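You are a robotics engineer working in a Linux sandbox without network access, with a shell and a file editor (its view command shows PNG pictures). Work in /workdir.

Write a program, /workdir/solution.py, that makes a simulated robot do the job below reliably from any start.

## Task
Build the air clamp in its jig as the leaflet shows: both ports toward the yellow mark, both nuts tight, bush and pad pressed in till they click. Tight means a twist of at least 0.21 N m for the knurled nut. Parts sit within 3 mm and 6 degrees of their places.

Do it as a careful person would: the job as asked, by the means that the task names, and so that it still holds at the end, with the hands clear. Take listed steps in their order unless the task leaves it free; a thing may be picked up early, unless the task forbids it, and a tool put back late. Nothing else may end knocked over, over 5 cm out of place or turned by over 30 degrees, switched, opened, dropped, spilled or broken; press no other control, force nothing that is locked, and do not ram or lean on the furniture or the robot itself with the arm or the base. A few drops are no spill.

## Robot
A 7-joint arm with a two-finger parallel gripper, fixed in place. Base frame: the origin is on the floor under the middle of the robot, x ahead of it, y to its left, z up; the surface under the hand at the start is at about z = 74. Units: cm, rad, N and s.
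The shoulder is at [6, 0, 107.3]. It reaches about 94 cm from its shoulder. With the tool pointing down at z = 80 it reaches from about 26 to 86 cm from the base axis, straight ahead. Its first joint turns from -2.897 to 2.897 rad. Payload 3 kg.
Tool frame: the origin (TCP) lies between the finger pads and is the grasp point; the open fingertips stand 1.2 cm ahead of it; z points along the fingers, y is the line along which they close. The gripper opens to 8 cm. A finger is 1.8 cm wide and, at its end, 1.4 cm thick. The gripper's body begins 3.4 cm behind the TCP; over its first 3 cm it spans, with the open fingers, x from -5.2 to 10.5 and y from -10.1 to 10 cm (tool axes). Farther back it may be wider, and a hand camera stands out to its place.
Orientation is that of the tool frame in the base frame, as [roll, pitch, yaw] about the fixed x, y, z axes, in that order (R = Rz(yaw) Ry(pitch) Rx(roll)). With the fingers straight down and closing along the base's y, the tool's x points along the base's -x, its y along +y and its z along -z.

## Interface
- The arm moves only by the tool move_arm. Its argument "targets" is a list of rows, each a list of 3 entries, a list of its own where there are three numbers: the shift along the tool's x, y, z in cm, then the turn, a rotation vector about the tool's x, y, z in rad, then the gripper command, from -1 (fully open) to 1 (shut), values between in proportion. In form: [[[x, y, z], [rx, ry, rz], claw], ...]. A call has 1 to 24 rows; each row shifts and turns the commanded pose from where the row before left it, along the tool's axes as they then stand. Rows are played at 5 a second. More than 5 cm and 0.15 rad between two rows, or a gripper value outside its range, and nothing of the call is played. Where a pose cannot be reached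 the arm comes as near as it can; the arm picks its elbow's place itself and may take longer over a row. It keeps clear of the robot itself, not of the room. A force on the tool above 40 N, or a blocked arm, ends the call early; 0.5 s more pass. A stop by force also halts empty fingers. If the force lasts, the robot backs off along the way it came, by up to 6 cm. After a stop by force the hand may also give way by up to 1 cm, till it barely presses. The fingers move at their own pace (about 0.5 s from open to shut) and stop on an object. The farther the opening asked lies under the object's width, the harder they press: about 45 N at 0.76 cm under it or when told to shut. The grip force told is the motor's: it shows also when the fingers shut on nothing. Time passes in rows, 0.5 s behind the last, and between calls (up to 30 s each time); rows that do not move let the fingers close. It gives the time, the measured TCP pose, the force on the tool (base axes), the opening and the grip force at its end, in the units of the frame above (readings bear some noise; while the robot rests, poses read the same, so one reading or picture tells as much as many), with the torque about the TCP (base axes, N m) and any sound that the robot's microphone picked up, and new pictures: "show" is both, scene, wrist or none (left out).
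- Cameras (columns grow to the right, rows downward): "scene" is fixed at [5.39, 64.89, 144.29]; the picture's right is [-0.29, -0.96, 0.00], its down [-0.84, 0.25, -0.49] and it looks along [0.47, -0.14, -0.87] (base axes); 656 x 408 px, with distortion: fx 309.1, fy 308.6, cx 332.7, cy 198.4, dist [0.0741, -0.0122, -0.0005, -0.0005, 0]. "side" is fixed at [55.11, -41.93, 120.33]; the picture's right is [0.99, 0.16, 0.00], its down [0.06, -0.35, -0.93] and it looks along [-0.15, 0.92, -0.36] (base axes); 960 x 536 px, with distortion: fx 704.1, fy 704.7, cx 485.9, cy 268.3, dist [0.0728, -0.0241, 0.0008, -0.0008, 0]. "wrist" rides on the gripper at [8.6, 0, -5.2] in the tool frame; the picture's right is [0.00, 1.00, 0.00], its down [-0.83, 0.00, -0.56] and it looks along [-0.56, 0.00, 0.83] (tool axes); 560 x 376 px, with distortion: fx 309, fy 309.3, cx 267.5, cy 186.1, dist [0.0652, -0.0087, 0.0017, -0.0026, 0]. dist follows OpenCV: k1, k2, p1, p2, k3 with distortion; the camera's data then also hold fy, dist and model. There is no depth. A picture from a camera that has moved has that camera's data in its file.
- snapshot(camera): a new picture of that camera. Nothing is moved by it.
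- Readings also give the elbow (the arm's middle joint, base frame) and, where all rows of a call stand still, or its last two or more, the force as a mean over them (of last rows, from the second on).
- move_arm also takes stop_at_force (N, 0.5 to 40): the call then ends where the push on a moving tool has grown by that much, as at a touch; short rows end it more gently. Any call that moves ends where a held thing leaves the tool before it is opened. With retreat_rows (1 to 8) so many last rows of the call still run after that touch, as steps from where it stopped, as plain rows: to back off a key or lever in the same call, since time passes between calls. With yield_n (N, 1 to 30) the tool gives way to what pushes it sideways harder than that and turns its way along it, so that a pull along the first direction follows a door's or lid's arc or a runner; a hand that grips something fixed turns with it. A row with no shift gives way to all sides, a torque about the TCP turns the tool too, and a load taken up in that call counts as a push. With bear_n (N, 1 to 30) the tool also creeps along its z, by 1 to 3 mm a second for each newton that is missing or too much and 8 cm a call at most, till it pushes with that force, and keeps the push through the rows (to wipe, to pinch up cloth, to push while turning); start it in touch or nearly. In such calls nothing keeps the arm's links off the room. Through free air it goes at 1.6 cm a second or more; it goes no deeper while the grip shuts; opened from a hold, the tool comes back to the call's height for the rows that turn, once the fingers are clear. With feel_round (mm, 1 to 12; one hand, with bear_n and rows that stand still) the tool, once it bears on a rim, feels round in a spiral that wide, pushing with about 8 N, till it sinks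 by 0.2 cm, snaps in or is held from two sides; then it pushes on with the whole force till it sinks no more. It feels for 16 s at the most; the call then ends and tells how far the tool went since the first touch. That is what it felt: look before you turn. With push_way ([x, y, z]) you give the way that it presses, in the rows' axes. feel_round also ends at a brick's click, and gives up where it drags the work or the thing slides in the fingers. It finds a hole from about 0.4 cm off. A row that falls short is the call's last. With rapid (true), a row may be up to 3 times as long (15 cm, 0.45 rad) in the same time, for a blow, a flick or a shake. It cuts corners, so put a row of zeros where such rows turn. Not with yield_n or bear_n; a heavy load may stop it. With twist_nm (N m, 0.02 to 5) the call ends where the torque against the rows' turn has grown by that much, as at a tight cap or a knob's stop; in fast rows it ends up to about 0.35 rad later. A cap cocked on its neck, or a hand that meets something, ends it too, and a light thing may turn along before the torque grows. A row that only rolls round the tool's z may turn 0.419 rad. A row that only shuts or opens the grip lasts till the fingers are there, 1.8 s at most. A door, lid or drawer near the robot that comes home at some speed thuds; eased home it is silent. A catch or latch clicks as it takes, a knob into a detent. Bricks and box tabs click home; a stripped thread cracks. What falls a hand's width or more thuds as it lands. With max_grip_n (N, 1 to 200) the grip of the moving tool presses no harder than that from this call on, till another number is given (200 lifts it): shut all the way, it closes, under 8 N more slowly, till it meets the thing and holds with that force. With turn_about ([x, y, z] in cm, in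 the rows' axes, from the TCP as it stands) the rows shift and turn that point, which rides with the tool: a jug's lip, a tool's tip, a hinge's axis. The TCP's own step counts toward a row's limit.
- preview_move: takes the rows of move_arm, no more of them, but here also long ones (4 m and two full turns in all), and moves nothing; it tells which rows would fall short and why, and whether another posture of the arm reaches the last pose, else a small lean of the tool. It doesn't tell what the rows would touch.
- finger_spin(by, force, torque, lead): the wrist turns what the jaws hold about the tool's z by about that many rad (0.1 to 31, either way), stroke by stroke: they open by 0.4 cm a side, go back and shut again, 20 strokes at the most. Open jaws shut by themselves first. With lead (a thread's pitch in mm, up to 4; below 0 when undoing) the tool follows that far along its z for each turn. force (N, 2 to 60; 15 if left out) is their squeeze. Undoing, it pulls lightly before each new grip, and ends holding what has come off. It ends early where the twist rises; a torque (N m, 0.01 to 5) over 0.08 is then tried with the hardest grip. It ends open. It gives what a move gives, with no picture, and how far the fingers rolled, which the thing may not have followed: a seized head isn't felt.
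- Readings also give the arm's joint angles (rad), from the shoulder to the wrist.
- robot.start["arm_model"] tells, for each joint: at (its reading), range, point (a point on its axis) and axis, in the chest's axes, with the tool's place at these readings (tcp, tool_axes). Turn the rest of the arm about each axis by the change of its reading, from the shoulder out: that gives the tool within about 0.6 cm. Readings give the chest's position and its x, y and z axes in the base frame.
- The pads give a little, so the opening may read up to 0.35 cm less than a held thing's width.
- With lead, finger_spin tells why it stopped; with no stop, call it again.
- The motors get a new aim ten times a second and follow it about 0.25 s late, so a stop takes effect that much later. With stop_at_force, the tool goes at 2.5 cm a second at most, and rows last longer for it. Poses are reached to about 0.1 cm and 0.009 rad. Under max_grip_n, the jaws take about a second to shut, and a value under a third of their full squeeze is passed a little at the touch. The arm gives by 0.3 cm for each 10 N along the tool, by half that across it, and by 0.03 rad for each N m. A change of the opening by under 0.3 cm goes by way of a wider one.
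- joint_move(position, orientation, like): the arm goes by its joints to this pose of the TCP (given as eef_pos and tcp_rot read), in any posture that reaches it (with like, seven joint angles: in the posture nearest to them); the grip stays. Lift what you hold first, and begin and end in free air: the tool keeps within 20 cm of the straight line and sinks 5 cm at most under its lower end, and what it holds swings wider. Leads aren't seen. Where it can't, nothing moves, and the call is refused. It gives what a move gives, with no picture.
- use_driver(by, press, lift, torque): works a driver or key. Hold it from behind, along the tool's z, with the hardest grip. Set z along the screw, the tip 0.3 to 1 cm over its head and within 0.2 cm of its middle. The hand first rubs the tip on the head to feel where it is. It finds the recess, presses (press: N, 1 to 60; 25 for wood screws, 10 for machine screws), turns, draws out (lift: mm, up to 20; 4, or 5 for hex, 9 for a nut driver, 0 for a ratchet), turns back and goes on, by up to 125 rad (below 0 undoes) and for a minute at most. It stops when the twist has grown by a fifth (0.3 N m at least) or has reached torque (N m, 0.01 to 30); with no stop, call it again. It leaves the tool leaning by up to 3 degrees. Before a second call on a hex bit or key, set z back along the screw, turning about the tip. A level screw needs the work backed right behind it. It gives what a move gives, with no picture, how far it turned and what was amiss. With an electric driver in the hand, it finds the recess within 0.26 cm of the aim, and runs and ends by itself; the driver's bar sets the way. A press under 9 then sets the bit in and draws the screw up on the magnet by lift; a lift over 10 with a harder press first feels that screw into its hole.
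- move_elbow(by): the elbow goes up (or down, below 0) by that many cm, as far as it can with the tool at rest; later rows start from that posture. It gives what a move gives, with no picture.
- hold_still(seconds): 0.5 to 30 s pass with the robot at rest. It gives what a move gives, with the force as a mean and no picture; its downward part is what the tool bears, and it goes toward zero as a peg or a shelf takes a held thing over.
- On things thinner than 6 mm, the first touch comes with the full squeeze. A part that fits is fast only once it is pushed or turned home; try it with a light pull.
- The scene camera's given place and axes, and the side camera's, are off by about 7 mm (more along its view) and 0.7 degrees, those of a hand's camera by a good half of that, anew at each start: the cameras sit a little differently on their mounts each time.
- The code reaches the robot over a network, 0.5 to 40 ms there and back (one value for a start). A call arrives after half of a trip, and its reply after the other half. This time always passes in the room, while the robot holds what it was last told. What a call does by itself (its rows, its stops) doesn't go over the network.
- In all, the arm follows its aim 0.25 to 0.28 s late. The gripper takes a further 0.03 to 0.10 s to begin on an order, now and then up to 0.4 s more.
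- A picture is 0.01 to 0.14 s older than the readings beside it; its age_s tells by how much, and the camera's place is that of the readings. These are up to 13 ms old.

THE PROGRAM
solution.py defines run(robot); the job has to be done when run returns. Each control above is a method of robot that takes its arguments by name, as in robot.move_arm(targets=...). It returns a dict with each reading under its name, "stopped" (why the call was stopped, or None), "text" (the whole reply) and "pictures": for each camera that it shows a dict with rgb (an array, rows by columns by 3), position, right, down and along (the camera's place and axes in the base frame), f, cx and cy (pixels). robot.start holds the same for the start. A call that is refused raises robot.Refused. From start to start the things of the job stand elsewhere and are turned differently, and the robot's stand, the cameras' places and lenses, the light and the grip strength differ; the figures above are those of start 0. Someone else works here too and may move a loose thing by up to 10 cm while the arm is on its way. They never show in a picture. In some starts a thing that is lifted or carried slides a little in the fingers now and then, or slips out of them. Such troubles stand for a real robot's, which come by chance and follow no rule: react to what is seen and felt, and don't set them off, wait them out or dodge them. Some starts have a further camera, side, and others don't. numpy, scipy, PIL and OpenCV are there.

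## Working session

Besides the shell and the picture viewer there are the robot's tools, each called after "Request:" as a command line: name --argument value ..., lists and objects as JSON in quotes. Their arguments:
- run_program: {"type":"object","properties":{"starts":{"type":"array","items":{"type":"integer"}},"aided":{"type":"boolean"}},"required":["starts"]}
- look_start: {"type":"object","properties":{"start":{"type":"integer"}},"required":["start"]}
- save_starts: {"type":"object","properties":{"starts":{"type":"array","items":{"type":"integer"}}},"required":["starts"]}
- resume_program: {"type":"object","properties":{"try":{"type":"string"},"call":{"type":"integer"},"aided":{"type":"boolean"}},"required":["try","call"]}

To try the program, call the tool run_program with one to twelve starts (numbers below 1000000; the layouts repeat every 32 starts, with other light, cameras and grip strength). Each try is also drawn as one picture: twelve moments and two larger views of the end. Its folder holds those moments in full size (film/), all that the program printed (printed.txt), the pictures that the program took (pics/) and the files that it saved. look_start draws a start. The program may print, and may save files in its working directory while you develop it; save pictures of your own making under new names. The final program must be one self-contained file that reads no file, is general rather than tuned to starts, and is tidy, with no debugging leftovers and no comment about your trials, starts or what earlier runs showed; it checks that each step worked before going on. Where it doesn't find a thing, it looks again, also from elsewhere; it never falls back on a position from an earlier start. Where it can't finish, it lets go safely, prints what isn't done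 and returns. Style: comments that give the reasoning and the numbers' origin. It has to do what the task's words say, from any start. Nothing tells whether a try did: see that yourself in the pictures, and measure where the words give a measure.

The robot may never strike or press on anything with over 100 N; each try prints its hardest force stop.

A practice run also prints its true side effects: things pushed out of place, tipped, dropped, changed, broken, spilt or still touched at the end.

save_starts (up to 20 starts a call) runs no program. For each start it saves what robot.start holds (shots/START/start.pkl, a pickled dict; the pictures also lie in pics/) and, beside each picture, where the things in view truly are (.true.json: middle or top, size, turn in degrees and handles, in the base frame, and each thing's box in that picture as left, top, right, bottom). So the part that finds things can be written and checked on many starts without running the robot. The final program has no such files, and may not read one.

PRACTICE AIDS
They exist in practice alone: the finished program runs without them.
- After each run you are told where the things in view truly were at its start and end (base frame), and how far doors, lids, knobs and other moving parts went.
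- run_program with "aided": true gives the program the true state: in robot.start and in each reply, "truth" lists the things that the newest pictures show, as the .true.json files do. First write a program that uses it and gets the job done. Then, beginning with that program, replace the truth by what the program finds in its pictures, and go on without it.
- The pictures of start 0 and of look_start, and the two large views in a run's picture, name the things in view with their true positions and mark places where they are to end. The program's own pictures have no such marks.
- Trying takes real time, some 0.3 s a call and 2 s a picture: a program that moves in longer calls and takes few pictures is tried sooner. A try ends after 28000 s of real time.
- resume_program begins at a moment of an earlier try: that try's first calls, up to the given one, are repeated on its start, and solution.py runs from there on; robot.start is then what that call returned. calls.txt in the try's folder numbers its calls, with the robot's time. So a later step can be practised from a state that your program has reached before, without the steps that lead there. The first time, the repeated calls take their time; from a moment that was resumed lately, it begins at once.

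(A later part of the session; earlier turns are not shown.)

```bash
cd /workdir; ls; cat mk.sh; wc -l src/*.py; cat tmp/dr.sh; ls runs | tail -20
```

```text
mk.sh
pics
runs
shots
solution.py
src
start0
tmp
#!/bin/sh
# mk.sh [python line for the dev part]
cd /workdir && cat src/[a-g]_*.py > tmp/final.py && cat tmp/final.py src/z_dev.py | python3 -c "
import sys; print(sys.stdin.read().replace('#DEV#', sys.argv[1] if len(sys.argv) > 1 else ''), end='')" "$@" > solution.py && python3 -c "import solution" && python3 -m pyflakes tmp/final.py 2>/dev/null; true
   333 src/a_geometry.py
   492 src/b_vision.py
   191 src/c_arm.py
   132 src/d_room.py
   156 src/e_plan.py
   457 src/f_job.py
   304 src/g_build.py
   216 src/z_dev.py
  2281 total
#!/bin/sh
grep -n "^> attempt\|^!!\|^< examine\|^> stand_up\|^> dislodge\|^> search\|leant\|drop at\|^< lower\|^< pick\|Traceback\|find \[" /workdir/runs/$1*/log.txt | cut -c1-${W:-150}
028_start58
029_start34
029_start40
029_start44
029_start49
029_start65
030_start34
030_start36
030_start40
030_start44
030_start45
030_start50
030_start56
030_start60
031_start67
031_start73
031_start74
031_start75
031_start76
031_start77
```

```bash
cd /workdir; cat src/a_geometry.py src/b_vision.py
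```

```text
"""Builds the air clamp in its jig, in the leaflet's order.

Everything is located with the wrist camera, by fitting the parts' outlines to its pictures. The
camera's mounting error is first calibrated on the jig. Each part is looked at before it is
gripped, measured again in the fingers, lowered by feel and checked once it is let go.
Units: cm, rad, N. Part sizes were measured in calibrated close-ups of the parts.
"""
import re
from contextlib import suppress
from functools import cached_property, partial
from itertools import islice, product

import cv2
import numpy as np
from scipy.spatial.transform import Rotation

UP = np.array([0.0, 0.0, 1.0])
BENCH_Z = 74.0                               # given; refined by the calibration
SHOULDER = np.array([6.0, 0.0, 107.3])       # given
TIP, PAD_HALF, PALM = 1.2, 0.9, 3.4          # given: fingertips ahead, half a finger, body behind


class Trouble(Exception):
    """The job cannot go on."""


class Mishap(Trouble):
    """A step went wrong in a way that a fresh look and another try may mend."""


# ------------------------------------------------------------------------------------ geometry

def rotation(vector):
    return Rotation.from_rotvec(vector).as_matrix()


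def turn_z(angle):
    c, s = np.cos(angle), np.sin(angle)
    return np.array([[c, -s, 0.0], [s, c, 0.0], [0.0, 0.0, 1.0]])


def wrap(angle):
    return (angle + np.pi) % (2 * np.pi) - np.pi


def polar(angle, radius=1.0):
    return np.array([radius * np.cos(angle), radius * np.sin(angle), 0.0])


def unit(vectors):
    return vectors / np.linalg.norm(vectors, axis=-1, keepdims=True)


def bearing(point):
    """Direction of a point as seen from the shoulder."""
    return np.arctan2(point[1] - SHOULDER[1], point[0] - SHOULDER[0])


def apart(a, b):
    """Horizontal distance."""
    return float(np.hypot(a[0] - b[0], a[1] - b[1]))


class Pose:
    """A rigid transform: place p and axes R (as columns)."""

    def __init__(self, p=(0.0, 0.0, 0.0), R=np.eye(3)):
        self.p, self.R = np.array(p, float), np.array(R, float)

    def __matmul__(self, other):
        return Pose(self.apply(other.p), self.R @ other.R)

    def inverse(self):
        return Pose(-self.p @ self.R, self.R.T)

    def apply(self, points):
        return np.asarray(points, float) @ self.R.T + self.p

    def local(self, points):
        return (np.asarray(points, float) - self.p) @ self.R

    def shifted(self, by):
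        return Pose(self.p + by, self.R)

    def nudged(self, twist):
        """Shifted by twist[:3] and turned about its own origin by twist[3:], in the outer axes."""
        return Pose(self.p + twist[:3], rotation(twist[3:]) @ self.R)

    @property
    def yaw(self):
        return np.arctan2(self.R[1, 0], self.R[0, 0])

    @property
    def tilt(self):
        return np.arccos(np.clip(self.R[2, 2], -1.0, 1.0))


def standing(x, y, z, yaw=0.0):
    return Pose((x, y, z), turn_z(yaw))


def tool_axes(heading, lean=0.0):
    """Fingers down with the camera looking toward `heading`; `lean` tips them that way too."""
    return turn_z(heading) @ rotation([0.0, -lean, 0.0]) @ np.diag([-1.0, 1.0, -1.0])


def heading_of(R):
    return np.arctan2(-R[0, 1], R[1, 1])


# -------------------------------------------------------------------------------------- shapes

class Shape:
    """A rigid thing made of upright tubes and boxes, with the edges that a picture shows of it.

    tubes: (x, y, bore radius, radius, z0, z1, chamfer); boxes: (x0, x1, y0, y1, z0, z1).
    dark_boxes show their outline only; of blank_boxes no edge is used. marks are further lines.
    """

    def __init__(self, tubes=(), boxes=(), dark_boxes=(), blank_boxes=(), bores=(), marks=(),
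                 spacing=0.25):
        self.tubes = np.array(tubes, float).reshape(-1, 7)
        self.boxes = np.array([*boxes, *dark_boxes, *blank_boxes], float).reshape(-1, 6)
        self.spacing = spacing
        curves = [self._line(a, b) for a, b in marks]
        curves += [self._circle(*bore) for bore in bores]
        self._rims = [(*self._circle(x, y, z, r), facing, end, chamfer)
                      for x, y, bore, radius, z0, z1, chamfer in self.tubes
                      for z, end in ((z0, -1), (z1, 1)) for r, facing in ((radius, 1), (bore, -1)) if r]
        for box in boxes:
            curves += [self._line(a, b) for a, b, _, _ in self._box_edges(box)]
        self._fixed = curves
        self._dark = [(self._line(a, b), a, n, m)
                      for box in dark_boxes for a, b, n, m in self._box_edges(box)]
        corners = [(x + s * r, y + s * r, z) for x, y, _, r, z0, z1, _ in self.tubes
                   for s, z in ((-1, z0), (1, z1))]
        corners += [tuple(box[k::2]) for box in self.boxes for k in (0, 1)]
        corners += [end for mark in marks for end in mark]
        self.low, self.high = np.min(corners, axis=0), np.max(corners, axis=0)
        self.middle = (self.low + self.high) / 2
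        self.reach = np.linalg.norm(self.high - self.low) / 2

    def _line(self, a, b):
        a, b = np.array(a, float), np.array(b, float)
        length = np.linalg.norm(b - a)
        count = max(2, int(length / (1.6 * self.spacing)))
        share = (np.arange(count)[:, None] + 1.0) / (count + 1)
        return a + share * (b - a), np.tile((b - a) / length, (count, 1))

    def _circle(self, x, y, z, radius):
        count = int(np.clip(2 * np.pi * radius / self.spacing, 14, 44))
        a = np.linspace(0, 2 * np.pi, count, endpoint=False)
        return (np.c_[x + radius * np.cos(a), y + radius * np.sin(a), np.full(count, z)],
                np.c_[-np.sin(a), np.cos(a), np.zeros(count)])

    @staticmethod
    def _box_edges(box):
        """Each edge of some length, with the normals of the two faces that meet in it."""
        span, axes = np.reshape(box, (3, 2)).astype(float), np.eye(3)
        for k in range(3):
            if span[k, 1] - span[k, 0] < 0.95:
                continue
            i, j = (k + 1) % 3, (k + 2) % 3
            for u in (0, 1):
                for v in (0, 1):
                    base = axes[i] * span[i, u] + axes[j] * span[j, v]
                    yield (base + axes[k] * span[k, 0], base + axes[k] * span[k, 1],
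                           axes[i] * (2 * u - 1), axes[j] * (2 * v - 1))

    def edges(self, eye):
        """Points and tangents of the edges that `eye` sees, all in the shape's own axes."""
        curves = list(self._fixed)
        curves += [line for line, a, n, m in self._dark if ((eye - a) @ n) * ((eye - a) @ m) < 0]
        for corner, tangents, facing, end, chamfer in self._rims:
            # A chamfered rim has two edges. It shows at the one that is its outline, else between them.
            wall = facing * np.cross(tangents, UP)
            to_wall, to_end = ((eye - corner) * wall).sum(1), (eye - corner)[:, 2] * end
            to_chamfer = to_wall + to_end
            share = np.where(to_chamfer * to_end < 0, 1.0, np.where(to_chamfer * to_wall < 0, 0.0, 0.5))[:, None]
            shown = (to_wall > 0) | (to_end > 0)
            curves.append(((corner - chamfer * (share * wall + (1 - share) * end * UP))[shown], tangents[shown]))
        for x, y, _, radius, z0, z1, chamfer in self.tubes:
            distance = np.hypot(eye[0] - x, eye[1] - y)
            if z1 - z0 > 0.85 and distance > 1.5 * radius:
                toward, off = np.arctan2(eye[1] - y, eye[0] - x), np.arccos(radius / distance)
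                for side in (-1, 1):
                    foot = np.array([x, y, 0.0]) + polar(toward + side * off, radius)
                    curves.append(self._line(foot + UP * (z0 + chamfer), foot + UP * (z1 - chamfer)))
        points, tangents = (np.vstack(c) for c in zip(*curves))
        shown = ~self.hides(points, eye, own=True)
        return points[shown], tangents[shown]

    @cached_property
    def spheres(self):
        """The surface as spheres (x, y, z, radius), for keeping the hand clear of it."""
        def spaced(a, b, step=0.6):
            return np.linspace(a, b, int((b - a) / step) + 2)

        found = []
        for x, y, _, radius, z0, z1, _ in self.tubes:
            if radius < 0.7:
                found += [(x, y, z, radius) for z in spaced(z0, z1 - radius / 2, 0.4)]
            else:
                found += [(x + radius * np.cos(a), y + radius * np.sin(a), z, 0.0)
                          for a in spaced(0, 2 * np.pi, 0.6 / radius)[1:] for z in spaced(z0, z1, 1.0)]
                found.append((x, y, z1, 0.0))
        for x0, x1, y0, y1, z0, z1 in self.boxes:
            found += [(x, y, z1, 0.0) for x in spaced(x0, x1, 0.9) for y in spaced(y0, y1, 0.9)]
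        return np.array(found)

    def laid(self, place, R):
        """The pose, turned by R, with its middle over `place` and its lowest point at that height."""
        return Pose([*(place - R @ self.middle)[:2], place[2] + self.depth(R)], R)

    def depth(self, R):
        """How far it reaches below its origin when it is turned by R."""
        corners = [rim[0] for rim in self._rims] + [list(product(*box.reshape(3, 2))) for box in self.boxes]
        return -(np.vstack(corners) @ R[2]).min()

    def hides(self, points, eye, own=False):
        """Which points have this shape between them and the eye.

        For its own edges the shape is taken a little thinner, for other things a little thicker,
        so that no edge is looked for right beside the outline of something in front.
        """
        ray = eye - points
        ray = np.where(np.abs(ray) < 1e-9, 1e-9, ray)
        hidden = np.zeros(len(points), bool)
        for x, y, bore, radius, z0, z1, chamfer in self.tubes:
            grow = -(0.02 + chamfer) if own else 0.12
            ends = (np.array([[z0 - min(grow, 0)], [z1 + grow]]) - points[:, 2]) / ray[:, 2]
            t0, t1 = np.clip(ends.min(0), 0, 1), np.clip(ends.max(0), 0, 1)
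            start, flat = points[:, :2] - (x, y), ray[:, :2]
            nearest = np.clip(-(start * flat).sum(1) / (flat * flat).sum(1), t0, t1)
            r = [np.hypot(*(start + t[:, None] * flat).T) for t in (nearest, t0, t1)]
            hit = (t1 > t0) & (r[0] < radius + grow)
            hidden |= hit & (np.maximum(r[1], r[2]) > bore - grow) if bore else hit
        for box in self.boxes:
            grow = -0.02 if own else 0.12
            a, b = (box[0::2] - grow - points) / ray, (box[1::2] + grow - points) / ray
            hidden |= np.maximum(np.minimum(a, b).max(1), 0) < np.minimum(np.maximum(a, b).min(1), 1)
        return hidden


def outline(x0, x1, y0, y1, z):
    corners = [(x0, y0, z), (x1, y0, z), (x1, y1, z), (x0, y1, z)]
    return [(corners[k], corners[k - 1]) for k in range(4)]


def mirrored(x0, x1, *rest):
    return [(x0, x1, *rest), (-x1, -x0, *rest)]


# A part's origin is the middle of its underside. The ports, and the jig's yellow mark, lie at -y.
TIE = 4.4                                    # tie rods either side of the axis
PLATE = 1.0                                  # thickness of the jig's plate
SHAPES = {
    "jig": Shape(
        dark_boxes=mirrored(5.6, 6.6, -1.8, 1.8, PLATE, 1.7) + mirrored(2.8, 5.2, 2.6, 3.6, PLATE, 1.7)
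        + mirrored(2.8, 5.2, -3.6, -2.6, PLATE, 1.7),
        blank_boxes=[(-9.15, 9.15, -5.75, 4.75, 0, PLATE)],
        marks=outline(-3.0, 3.0, -5.73, -4.2, PLATE) + outline(-9.14, 9.14, -5.74, 4.74, PLATE)),
    "rear block": Shape(
        boxes=[(-5.48, 5.48, -2.48, 2.48, 0, 1.97)], blank_boxes=[(-0.7, 0.7, -4.2, -2.5, 0.4, 1.8)],
        tubes=[(0, 0, 0, 1.95, 1.97, 2.55, 0.12), (0, 0, 0, 0.52, 2.55, 3.2, 0.1),
               (TIE, 0, 0, 0.38, 1.97, 13.2, 0.12), (-TIE, 0, 0, 0.38, 1.97, 13.2, 0.12)]),
    "front block": Shape(
        boxes=[(-5.48, 5.48, -2.48, 2.48, 0, 2.58)], blank_boxes=[(-0.7, 0.7, -4.2, -2.5, 0.8, 2.3)],
        bores=[(0, 0, 2.58, 1.01), (TIE, 0, 2.58, 0.56), (-TIE, 0, 2.58, 0.56)]),
    "ring": Shape(tubes=[(0, 0, 0.62, 1.5, 0, 0.8, 0.08)], spacing=0.2),
    "barrel": Shape(tubes=[(0, 0, 2.06, 2.33, 0, 8.0, 0.05)]),
    "piston": Shape(tubes=[(0, 0, 0, 1.95, 0, 1.55, 0.08), (0, 0, 0, 0.58, 1.55, 12.6, 0.16)]),
    "spacer": Shape(tubes=[(0, 0, 0.61, 1.2, 0, 2.0, 0.04)], spacing=0.2),
    "bush": Shape(tubes=[(0, 0, 0, 0.9, 0, 1.4, 0.1), (0, 0, 0.61, 1.32, 1.4, 2.3, 0.08)],
                  bores=[(0, 0, 0, 0.61)], spacing=0.2),
    "washer": Shape(tubes=[(0, 0, 0.44, 1.15, 0, 0.4, 0.04)], spacing=0.15),
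    "nut": Shape(tubes=[(0, 0, 0, 0.72, 0, 0.9, 0.1), (0, 0, 0.41, 1.48, 0.9, 1.8, 0.08)],
                 bores=[(0, 0, 0, 0.41)], spacing=0.2),
    "pad": Shape(tubes=[(0, 0, 0, 1.3, 0, 2.0, 0.14)], bores=[(0, 0, 0, 0.62)], spacing=0.2),
    "holder": Shape(
        dark_boxes=[(-4.18, 4.18, -1.78, 1.78, 0, 0.78)], blank_boxes=mirrored(1.75, 2.65, -0.45, 0.45, 0.78, 2.3),
        bores=[(2.2, 0, 2.33, 0.38), (-2.2, 0, 2.33, 0.38)]),
}
# The tilts at which a round part can come to rest: one for each side of its profile's convex hull.
FLAT, OVER = np.pi / 2, np.pi
RESTS = {"ring": (0, FLAT), "barrel": (0, FLAT), "piston": (0, 1.69), "spacer": (0, FLAT), "washer": (0, FLAT),
         "bush": (0, 1.28, FLAT, OVER), "nut": (0, 0.7, FLAT, OVER), "pad": (0, FLAT, OVER)}
ASKEW = 0.15                                 # from this tilt on a part counts as fallen
# The level faces that a dropped part may land on: half length, half width, height.
FACES = {"jig": (9.15, 5.25, PLATE), "rear block": (5.5, 2.5, 1.97), "front block": (5.5, 2.5, 2.58),
         "barrel": (2.9, 2.9, 8.0), "holder": (4.2, 1.8, 0.78)}


def finger_boxes(opening):
    """Both fingers in the tool's axes: the given tip, and the thicker shank behind it."""
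    w = opening / 2
    boxes = [(-PAD_HALF, PAD_HALF, w, w + 1.45, -0.7, TIP), (-1.05, 1.05, w + 0.1, w + 2.0, -1.6, -0.7),
             (-1.05, 1.05, w + 0.1, w + 2.65, -PALM, -1.6)]
    return boxes + [(x0, x1, -y1, -y0, z0, z1) for x0, x1, y0, y1, z0, z1 in boxes]


class Part:
    """A thing of the job. Its pose is in the base frame, or in the tool's while it is held."""

    def __init__(self, kind, pose, peg=None):
        self.kind, self.shape, self.pose = kind, SHAPES[kind], pose
        self.held = False
        self.fitted = False                  # built into the clamp
        self.peg = peg                       # for a washer on the holder: its place along it

    def world(self, tool):
        return tool @ self.pose if self.held else self.pose

    @property
    def top(self):
        return self.pose.p[2] + self.shape.high[2]

    @property
    def floor(self):
        return self.pose.p[2] - self.shape.depth(self.pose.R)

    @property
    def middle(self):
        return self.pose.apply(self.shape.middle)

    @property
    def azimuth(self):
        """The way that its axis points when it lies."""
        return np.arctan2(self.pose.R[1, 2], self.pose.R[0, 2])

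    def spheres(self, pose=None):
        spheres = self.shape.spheres
        return np.c_[(pose or self.pose).apply(spheres[:, :3]), spheres[:, 3]]
< truncated lines 334-529 >
...   for radius in radii:
        blocks, offsets, weights = [], [], []
        for k, part in enumerate(parts):
            for view in views:
                match = Match(part, view, others, radius, search)
                if match.count < 6:
                    continue
                block = np.zeros((match.count, len(spread)))
                # A held part moves along its own axes and turns about the TCP; any other in the base's axes.
                frame = (part.world(view.tool).R, view.tool.p) if part.held else (np.eye(3), part.pose.p)
                block[:, 6 * k:6 * k + 6] = match.jacobian(*frame)
                block[:, -6:] = -match.jacobian(view.tool.R, view.camera.p)
                blocks.append(block[:, free])
                offsets.append(match.offset)
                weights.append(match.weight)
        if not blocks:
            return
        J, offset, weight = np.vstack(blocks), np.concatenate(offsets), np.concatenate(weights)
        # Neighbouring edge points share their errors, so each counts as if it were 1.5 px unsure.
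        prior, step = (1.5 / spread[free]) ** 2, np.zeros(len(free))
        for scale in (radius + 2 * search, radius + search / 2, radius / 2, radius / 3, radius / 3):
            w = weight / (1 + ((offset - J @ step) / scale) ** 2) ** 2
            step = np.linalg.solve(J.T @ (J * w[:, None]) + np.diag(prior),
                                   J.T @ (w * offset) - prior * moved[free])
        twists = np.zeros(len(spread))
        twists[free] = step
        moved, search = moved + twists, 0
        for k, part in enumerate(parts):
            twist = twists[6 * k:6 * k + 6]
            if part.held:
                part.pose = Pose().nudged((twist.reshape(2, 3) @ part.pose.R.T).ravel()) @ part.pose
            else:
                part.pose = part.pose.nudged(twist)
        views[0].mount.pose = views[0].mount.pose.nudged(twists[-6:])


def tally(part, views, others=()):
    """Outline points that the pictures bear out, those looked for, and the share of it that is in view."""
    hits = count = seen = 0
    for view in views:
        # One pixel may be off, or at close range the 0.7 mm that the outlines are good to.
        slack = np.clip(0.07 * view.focal[0] / np.linalg.norm(part.world(view.tool).p - view.camera.p), 1.0, 2.0)
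        match = Match(part, view, others, slack + 1.0)
        if match.count:
            hits += (match.found & (np.abs(match.offset) < slack)).sum()
            count += match.count
            seen = max(seen, match.share)
    return hits, count, seen


def support(part, views, others=()):
    """Share of the part's visible outline that the pictures bear out, and how much of it is in view."""
    hits, count, seen = tally(part, views, others)
    return hits / max(count, 1), seen


class Plan:
    """A square grid on the bench."""

    def __init__(self, middle, half, cell):
        self.cell, self.corner, self.size = cell, np.array(middle[:2], float) - half, int(2 * half / cell)
        self.xy = self.corner + cell * np.stack(np.meshgrid(*[np.arange(self.size)] * 2), -1)

    def cells(self, points):
        """Rows and columns of the points; those outside go to the border."""
        index = np.clip(np.rint((points[..., :2] - self.corner) / self.cell), 0, self.size - 1).astype(int)
        return index[..., 1], index[..., 0]

    def at(self, z, stride=1):
        xy = self.xy[::stride, ::stride]
        return np.dstack([xy, np.full(xy.shape[:2], z)])

    def peaks(self, votes, views, z, blur):
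        """The places with the most votes for each view that shows them, best first: (votes, x, y)."""
        cover = 0.7 + sum(view.inside(view.project(self.at(z, 8)), 0).astype(np.float32) for view in views)
        votes[[0, -1]] = votes[:, [0, -1]] = 0
        score = cv2.GaussianBlur(votes, (0, 0), blur / self.cell) / cv2.resize(cover, votes.shape)
        rows, columns = np.nonzero((score > 0) & (score == cv2.dilate(score, np.ones((9, 9), np.uint8))))
        return sorted(zip(score[rows, columns], *self.xy[rows, columns].T), reverse=True)


def colours(image):
    """Masks of the job's colours in a white-balanced picture, by ratios that shading leaves alone."""
    r, g, b = np.moveaxis(image + 0.02, -1, 0)
    return {
        "blue": (b > 1.45 * r) & (b > 1.08 * g),
        "red": (r > 2.1 * g) & (g < 1.45 * b),
        "orange": (r > 1.45 * g) & (g > 1.45 * b),
        "yellow": (r < 1.45 * g) & (r > 0.95 * g) & (g > 1.28 * b),
        "black": np.maximum(np.maximum(r, g), b) < 0.36,
    }


def find_jig(view, bench_z):
    """The jig, if this view shows it: a yellow strip of the mark's size with the fences beside it."""
    best, best_score = None, 0.5
    for middle, length, width, angle in view.patches("yellow", bench_z + PLATE, 5):
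        if not (4.5 < length < 7.5 and 0.9 < width < 2.6):
            continue
        for yaw in (angle + side + off for side in (0, np.pi) for off in (-0.07, 0, 0.07)):
            jig = Part("jig", standing(*(middle + polar(yaw + np.pi / 2, 4.96)[:2]), bench_z, yaw))
            fit([jig], [view], freedom=(1, 1, 0.7, 0, 0, 0.2), radii=(4, 4, 3, 2, 1.5))
            score, seen = support(jig, [view])
            if score > best_score and seen > 0.6:
                best, best_score = jig, score
    return best


def rim_candidates(kind, views, plan, bench_z, count):
    """Places where the views agree on circles like this part's level rims (a Hough vote)."""
    _, _, bore, radius, _, top, chamfer = SHAPES[kind].tubes[0 if kind == "piston" else -1]
    rims = [radius - chamfer / 2] + [bore + chamfer / 2] * bool(bore)
    votes = np.zeros((plan.size, plan.size), np.float32)
    for view in views:
        places, normals, lengths = view.edges_on(bench_z + top)
        for r in rims:
            for side in (-1, 1):
                np.add.at(votes, plan.cells(places + side * r * normals), lengths / r)
    return [Part(kind, standing(x, y, bench_z)) for _, x, y in plan.peaks(votes, views, bench_z + top, 0.16)[:count]]


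def patch_candidates(kind, views, bench_z):
    """Patches of the colour and about the size of a block or of the washers' holder."""
    x0, x1, y0, y1, _, top = SHAPES[kind].boxes[0]
    tried = []
    for view in views:
        for gap in (3, 11):                          # the wider one bridges a tie rod in front
            for middle, length, width, angle in view.patches(TINT[kind], bench_z + top, gap):
                sized = -0.9 < length - (x1 - x0) < 2.5 and -0.9 < width - (y1 - y0) < 2.5
                if sized and all(apart(middle, other) > 0.5 for other in tried):
                    tried.append(middle)
                    yield Part(kind, standing(*middle, bench_z, angle))


TINT = {"rear block": "blue", "front block": "blue", "holder": "black", "ring": "orange", "pad": "red",
        "washer": "black", "nut": "yellow", "bush": "yellow", "spacer": None, "barrel": None, "piston": None}


def top_colours(part, views, others=()):
    """White-balanced colours of the part's top face, from all views that show it."""
    if len(part.shape.boxes):
        x0, x1, y0, y1, _, z = part.shape.boxes[0]
        spots = np.array([(x * x1, y * y1, z) for x in (-0.85, -0.55, 0.55, 0.85) for y in (-0.75, 0.75)])
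    else:
        _, _, bore, radius, _, z, _ = part.shape.tubes[0 if part.kind == "piston" else -1]
        spots = np.array([polar(a, (max(bore, 0.5) + radius) / 2) + UP * z for a in np.arange(12) * np.pi / 6])
    found = [np.zeros((0, 3))]
    for view in views:
        points = part.world(view.tool).apply(spots)
        shown = view.clear(points, view.screens(part, others))
        if shown.any():
            found.append(view.sample(view.project(points[shown])))
    return np.vstack(found)


def tinted(part, views, others=()):
    """Whether the part has its kind's colour; glare may whiten metal in some of the views."""
    spots = top_colours(part, views, others)
    if not len(spots):
        return False
    shares = {name: mask.mean() for name, mask in colours(spots).items()}
    if TINT[part.kind]:
        return shares[TINT[part.kind]] > 0.3
    return sum(shares.values()) < 0.25


def find_port(block, views, others):
    """Turns the block's pose round if the port's blue collar shows more at its +y than at its -y."""
    middle = block.shape.boxes[0, 5] / 2 + 0.1
    collar = np.array([[(0.55 * np.cos(a), y, middle + 0.55 * np.sin(a)) for y in np.linspace(3.85, 4.3, 5)]
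                       for a in np.linspace(0.6, np.pi - 0.6, 7)])
    evidence = 0.0
    for side in (-1, 1):
        levels = []
        for view in views:
            pose, eye = block.world(view.tool), view.camera.p
            points = pose.apply(collar * (1, side, 1))
            # Where the block lies before or behind the spot, its own blue would be taken for a collar.
            beyond = pose.local(points[:, 0] + 0.2 * (points[:, 0] - eye))
            body = Shape(blank_boxes=block.shape.boxes[:1] + (-0.2, 0.2) * 3)
            shown = view.clear(points[:, 2], view.screens(block, others))
            shown &= ~body.hides(beyond, pose.local(eye))
            if shown.sum() > 2:
                r, _, b = np.moveaxis(view.sample(view.project(points[shown])), -1, 0)
                levels.append(((b - r) / (b + r + 0.1)).max(1).mean())
        evidence -= side * (np.median(levels) - 0.06 if levels else 0.0)
    if evidence < 0:
        block.pose = block.pose @ standing(0, 0, 0, np.pi)


def find_parts(kinds, views, plan, bench_z, known, least=0.55):
    """One part for each entry of `kinds`, as far as the views show them; best borne out first."""
    scored = []
    for kind in set(kinds):
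        if len(SHAPES[kind].boxes):
            candidates = patch_candidates(kind, views, bench_z)
        else:
            candidates = rim_candidates(kind, views, plan, bench_z, 8)
        for part in candidates:
            near = [view for view in views if view.inside(view.project(part.pose.p), -20)]
            if any(overlap(part, other) for other in known) or not tinted(part, near, known):
                continue
            fit([part], near, known, search=8 if len(part.shape.boxes) else 0)
            score, seen = support(part, near, known)
            if score > least and seen > 0.6 and tinted(part, near, known):
                scored.append((score, part))
    found, wanted = [], list(kinds)
    for _, part in sorted(scored, key=lambda entry: -entry[0]):
        if part.kind in wanted and not any(overlap(part, other) for other in [*known, *found]):
            wanted.remove(part.kind)
            found.append(part)
            if part.kind.endswith("block"):
                find_port(part, views, [*known, *found])
    return found


def overlap(a, b):
    """Whether either part's middle lies within the other's footprint."""
    def within(part, point):
        return (np.abs(part.pose.local(point) - part.shape.middle) < (part.shape.high - part.shape.low) / 2)[:2].all()
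    return not (a.held or b.held) and (within(a, b.pose.p) or within(b, a.pose.p))


def stray_places(kind, views, plan, floors, known):
    """Places on the level floors where edges gather that no known part explains, the likeliest first."""
    shape, found = SHAPES[kind], []
    for floor, allowed in floors:
        z = floor + min(shape.high[0], shape.high[2])            # about the height of its outline, however it lies
        votes = np.zeros((plan.size, plan.size), np.float32)
        for view in views:
            pixels, _, weights = view.edge_pixels
            if TINT[kind]:
                tint = cv2.dilate(colours(view.image)[TINT[kind]].astype(np.uint8), np.ones((5, 5), np.uint8))
                weights = weights * tint[pixels[:, 1].astype(int), pixels[:, 0].astype(int)]
            points = view.onto(pixels, z)
            stray = view.clear(view.onto(pixels, floor + 0.15), known) & allowed(points)
            lengths = weights * np.linalg.norm(points - view.camera.p, axis=1)
            np.add.at(votes, plan.cells(points[stray]), lengths[stray])
        found += [(*peak, floor) for peak in plan.peaks(votes, views, z, 0.5 * shape.reach)[:9]]
    return [np.array(peak[1:]) for peak in sorted(found, reverse=True)]


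def resting(kind, place, tilt, azimuth):
    return Part(kind, SHAPES[kind].laid(place, turn_z(azimuth) @ rotation([0.0, tilt, 0.0])))


def tilted_guesses(kind, places, tilts):
    """The part at each place and tilt; turned in steps that move its ends by about 8 mm."""
    count = int(8 * SHAPES[kind].reach)
    return [resting(kind, place, tilt, 2 * np.pi * k / count)
            for place in places for tilt in tilts for k in range(1 if tilt in (0, OVER) else count)]


def best_guess(guesses, views, known, freedom):
    """Fits the guesses; returns the best and the share of its outline that the close views bear out.

    Points borne out count for it and the others against it: by their share alone, a guess that
    leaves out a bore which is plain to see would do as well as the right one.
    """
    def merit(part):
        hits, count, _ = tally(part, views, known)
        return 2 * hits - count

    for part in guesses:
        fit([part], views, known, (2, 2, 0, 0, 0, 0.3), search=int(6 + 3 * part.shape.reach), radii=(4, 3))
    guesses = sorted(guesses, key=merit)[-8:]
    for part in guesses * 2:
        fit([part], views, known, freedom, search=3)
    best = max((part for part in guesses if tinted(part, views, known)), key=merit, default=None)
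    score, seen = support(best, views, known) if best else (0.0, 0.0)
    return best, score * (seen > 0.55)


def recognise_block(guess, views, known):
    """The block near a guess, if it lies about the right way up on whatever it has landed on."""
    tilts = [(0, 0, 0), (0.35, 0, 0), (-0.35, 0, 0), (0, 0.2, 0), (0, -0.2, 0)]
    guesses = [Part(guess.kind, patch.pose @ Pose(R=rotation(tilt))) for rise in (0.5, 1.7)
               for patch in patch_candidates(guess.kind, views, guess.pose.p[2] + rise)
               for tilt in tilts if apart(patch.pose.p, guess.pose.p) < 6.0]
    block, score = best_guess(guesses, views, known, PROPPED)
    if score < 0.6:
        return None
    find_port(block, views, known)
    return block


def recognise(guess, places, views, known):
    """The round part near a guess or at one of the places: at rest on its floor, or else propped on something."""
    kind = guess.kind
    part, score = best_guess([guess] + tilted_guesses(kind, places, RESTS[kind]), views, known, ON_BENCH)
    if score < 0.8:
        tilts = np.arange(0.5, max(RESTS[kind]), 0.55)
        guesses = tilted_guesses(kind, places, tilts) + ([Part(kind, part.pose)] if part else [])
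        propped, better = best_guess(guesses, views, known, PROPPED)
        if better > max(score + 0.1, 0.65):          # with more freedom it has to fit plainly better
            return propped
    return part if score > 0.55 else None
```

```bash
cd /workdir; sed -n 1,200p src/b_vision.py
```

```text
# -------------------------------------------------------------------------------------- vision

FAINT_EDGE = 0.035        # contrast per pixel (bench = 1) that stands clear of grain and soft shadows
CLEAR_EDGE = 0.12         # from this contrast on an edge counts in full


class Mount:
    """Where the wrist camera sits on the tool; shared by all views, so calibrating updates them."""

    def __init__(self, reading):
        picture = reading["pictures"]["wrist"]
        axes = np.c_[picture["right"], picture["down"], picture["along"]]
        camera = Pose(picture["position"], Rotation.from_matrix(axes).as_matrix())
        self.pose = tool_pose(reading).inverse() @ camera


def tool_pose(reading):
    return Pose(reading["eef_pos"], Rotation.from_euler("xyz", reading["tcp_rot"]).as_matrix())


class View:
    """One wrist picture with the tool's pose at that moment."""

    def __init__(self, reading, mount, held=None):
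        picture = reading["pictures"]["wrist"]
        self.mount, self.tool = mount, tool_pose(reading)
        self.carried = [Part(held.kind, held.world(self.tool))] if held else []
        self.fingers = Shape(blank_boxes=finger_boxes(reading["opening"]))
        self.focal = np.array([picture["f"], picture["fy"]])
        self.centre = np.array([picture["cx"], picture["cy"]])
        self.distortion = picture["dist"]
        image = cv2.GaussianBlur(picture["rgb"].astype(np.float32), (0, 0), 0.6)
        # Most of the brighter pixels show the grey bench: they set white balance and exposure.
        sample = image[::4, ::4].reshape(-1, 3)
        level = sample.sum(1)
        bench = np.median(sample[level >= np.percentile(level, 55)], axis=0)
        self.image = image / bench.astype(np.float32)
        self.size = np.array(image.shape[1::-1])
        # The colour structure tensor: squared contrast per pixel across any direction.
        gx, gy = (cv2.Sobel(self.image, -1, *order) / 8 for order in ((1, 0), (0, 1)))
        self.tensor = np.dstack([(gx * gx).sum(2), (gx * gy).sum(2), (gy * gy).sum(2)])

    @property
    def camera(self):
        return self.tool @ self.mount.pose

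    def project(self, points):
        """Pixels of base-frame points; what lies behind or far beside the camera goes off-picture."""
        q = self.camera.local(points)
        depth = np.maximum(q[..., 2], 1e-3)
        x, y = np.clip(q[..., 0] / depth, -1.6, 1.6), np.clip(q[..., 1] / depth, -1.6, 1.6)
        k1, k2, p1, p2, _ = self.distortion
        r2 = x * x + y * y
        radial = 1 + k1 * r2 + k2 * r2 * r2
        bent = np.stack([x * radial + 2 * p1 * x * y + p2 * (r2 + 2 * x * x),
                         y * radial + 2 * p2 * x * y + p1 * (r2 + 2 * y * y)], -1)
        return bent * self.focal + self.centre

    def onto(self, pixels, z):
        """Where the rays through these pixels meet the level plane at height z."""
        camera = self.camera
        ideal = cv2.undistortPoints(((pixels - self.centre) / self.focal)[:, None], np.eye(3),
                                    np.array(self.distortion))[:, 0]
        rays = np.c_[ideal, np.ones(len(ideal))] @ camera.R.T
        return camera.p + rays * ((z - camera.p[2]) / np.minimum(rays[:, 2], -0.05))[:, None]

    @cached_property
    def edge_pixels(self):
        """The picture's edges: pixels, directions along them and weights."""
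        xx, xy, yy = np.moveaxis(self.tensor, -1, 0)
        angle = 0.5 * np.arctan2(2 * xy, xx - yy)
        contrast = np.sqrt((xx + yy + np.hypot(xx - yy, 2 * xy)) / 2)
        dx, dy = ((1000 * contrast * f(angle)).astype(np.int16) for f in (np.cos, np.sin))
        v, u = np.nonzero(cv2.Canny(dx, dy, 1000 * FAINT_EDGE, 1500 * FAINT_EDGE, L2gradient=True))
        along = np.c_[-np.sin(angle[v, u]), np.cos(angle[v, u])]
        return np.c_[u, v].astype(float), along, np.minimum(contrast[v, u] / CLEAR_EDGE, 1.0)

    def edges_on(self, z):
        """The edges as if they lay at height z: places, unit normals and weighted lengths."""
        pixels, along, weight = self.edge_pixels
        places = self.onto(pixels, z)[:, :2]
        steps = self.onto(pixels + along, z)[:, :2] - places
        length = np.linalg.norm(steps, axis=1)
        near = length < 0.35                         # farther off, a pixel is too coarse to tell
        return places[near], (steps[:, ::-1] * (-1, 1) / length[:, None])[near], (weight * length)[near]

    def patches(self, colour, z, gap):
        """Middle, length, width and direction of each patch of a colour, laid at height z."""
        kernel = cv2.getStructuringElement(cv2.MORPH_ELLIPSE, (gap, gap))
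        mask = cv2.morphologyEx(colours(self.image)[colour].astype(np.uint8), cv2.MORPH_CLOSE, kernel)
        for contour in cv2.findContours(mask, cv2.RETR_EXTERNAL, cv2.CHAIN_APPROX_NONE)[0]:
            if len(contour) > 12:
                outline = self.onto(contour[:, 0].astype(float), z)[:, :2].astype(np.float32)
                middle, (a, b), angle = cv2.minAreaRect(outline)
                yield np.array(middle), max(a, b), min(a, b), np.radians(angle) + (a < b) * np.pi / 2

    def best_shift(self, pixels, normals, reach):
        """The shift, of up to `reach` pixels, that puts most of an outline on edges."""
        steps = np.arange(-reach, reach + 1)
        shifts = np.stack(np.meshgrid(steps, steps), -1).reshape(-1, 2)
        at = np.clip(np.rint(pixels).astype(int) + shifts[:, None], 0, self.size - 1)
        nx, ny = normals.T
        across = (self.tensor[at[..., 1], at[..., 0]] * np.c_[nx * nx, 2 * nx * ny, ny * ny]).sum(2)
        merit = np.tanh(np.sqrt(np.abs(across)) / CLEAR_EDGE).mean(1)
        return shifts[np.argmax(merit - 0.04 * (shifts ** 2).sum(1) / reach ** 2)]

    def inside(self, pixels, margin=4):
        return ((pixels > margin) & (pixels < self.size - 1 - margin)).all(-1)

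    def screens(self, part, others):
        """What may hide the part: the others, and whatever else the hand held at the time."""
        return [other for other in others if other is not part and not other.held] + self.carried * (not part.held)

    def clear(self, points, others=()):
        """Which points are in the picture and hidden neither by the fingers nor by other parts."""
        eye = self.camera.p
        shown = self.inside(self.project(points))
        if not shown.any():
            return shown
        shown &= ~self.fingers.hides(self.tool.local(points), self.tool.local(eye))
        rays = points - eye
        rays /= np.linalg.norm(rays, axis=1)[:, None]
        for other in others:
            pose = other.world(self.tool)
            middle = pose.apply(other.shape.middle) - eye
            if (middle @ middle - (rays @ middle) ** 2).min() < (other.shape.reach + 0.3) ** 2:
                shown &= ~other.shape.hides(pose.local(points), pose.local(eye))
        return shown

    def sample(self, pixels, mode=cv2.INTER_LINEAR):
        grid = np.asarray(pixels, np.float32).reshape(len(pixels), -1, 2)
        values = cv2.remap(self.image, grid[..., 0], grid[..., 1], mode, borderMode=cv2.BORDER_REPLICATE)
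        return values.reshape(*np.shape(pixels)[:-1], 3)

    def edge_offsets(self, pixels, normals, radius):
        """Distance along each normal to the likeliest edge within `radius` pixels, and its contrast."""
        step = 0.5
        t = np.arange(-radius - 1.0, radius + 1.01, step)
        line = pixels[:, None] + t[None, :, None] * normals[:, None]
        profile = self.sample(line, cv2.INTER_CUBIC)
        slope, t = np.linalg.norm(profile[:, 2:] - profile[:, :-2], axis=2), t[1:-1]
        peak = (slope[:, 1:-1] >= slope[:, :-2]) & (slope[:, 1:-1] > slope[:, 2:])
        merit = np.sqrt(slope[:, 1:-1]) * peak * np.exp(-0.8 * (t[1:-1] / radius) ** 2)
        rows, k = np.arange(len(pixels)), merit.argmax(1) + 1
        a, b, c = slope[rows, k - 1], slope[rows, k], slope[rows, k + 1]
        offset = t[k] + step * np.clip(0.5 * (a - c) / (a - 2 * b + c - 1e-9), -1, 1)
        return offset, b * peak[rows, k - 1]


ON_BENCH = (1.0, 1.0, 0, 0, 0, 0.2)          # how free a fit is in x, y, z and the turns about them
PROPPED = (0.5, 0.5, 0.5, 0.3, 0.3, 0.3)


class Match:
    """A part's visible edge points in one view, and how far the picture's edges lie from them."""

    def __init__(self, part, view, others, radius, search=0):
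        pose, camera = part.world(view.tool), view.camera
        points, tangents = part.shape.edges(pose.local(camera.p))
        points, tangents = pose.apply(points), tangents @ pose.R.T
        shown = view.clear(points, view.screens(part, others))
        self.share = shown.mean() if len(shown) else 0.0
        self.count = int(shown.sum())
        self.points = points[shown]
        if not self.count:
            return
        self.pixels = view.project(self.points)
        along = view.project(self.points + 0.01 * tangents[shown]) - self.pixels
        normals = along[:, ::-1] * (-1, 1) / (np.linalg.norm(along, axis=1)[:, None] + 1e-12)
        shift = view.best_shift(self.pixels, normals, search) if search else np.zeros(2)
        self.offset, contrast = view.edge_offsets(self.pixels + shift, normals, radius)
        self.offset += normals @ shift
        self.found = contrast > FAINT_EDGE
        self.weight = self.found * np.minimum(contrast / CLEAR_EDGE, 1.0)
        # Pixels moved along the normal for each cm that a point moves in the base frame.
        q = camera.local(self.points)
        flat = normals * view.focal / q[:, 2:]
        self.gradient = np.c_[flat, -(flat * q[:, :2]).sum(1) / q[:, 2]] @ camera.R.T

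    def jacobian(self, frame, origin):
        """Pixels per unit of a twist about `origin`, given in the axes `frame`."""
        return np.c_[self.gradient @ frame, np.cross(self.points - origin, self.gradient) @ frame]


def fit(parts, views, others=(), freedom=ON_BENCH, search=6, radii=(3, 3, 2, 1.5, 1.5), mount_freedom=None):
    """Moves the parts until their outlines lie on the pictures' edges (robust Gauss-Newton).

    `freedom` is the spread expected about the first guess; 0 holds that coordinate. In the first
    round each outline is sought as a whole within `search` pixels, so that it cannot settle on a
    neighbouring edge. With `mount_freedom` the camera's mount is fitted along with the parts.
    """
    spread = np.concatenate([freedom] * len(parts) + [mount_freedom or (0,) * 6]).astype(float)
    free, moved = np.flatnonzero(spread), np.zeros(len(spread))
    for radius in radii:
        blocks, offsets, weights = [], [], []
        for k, part in enumerate(parts):
            for view in views:
                match = Match(part, view, others, radius, search)
```

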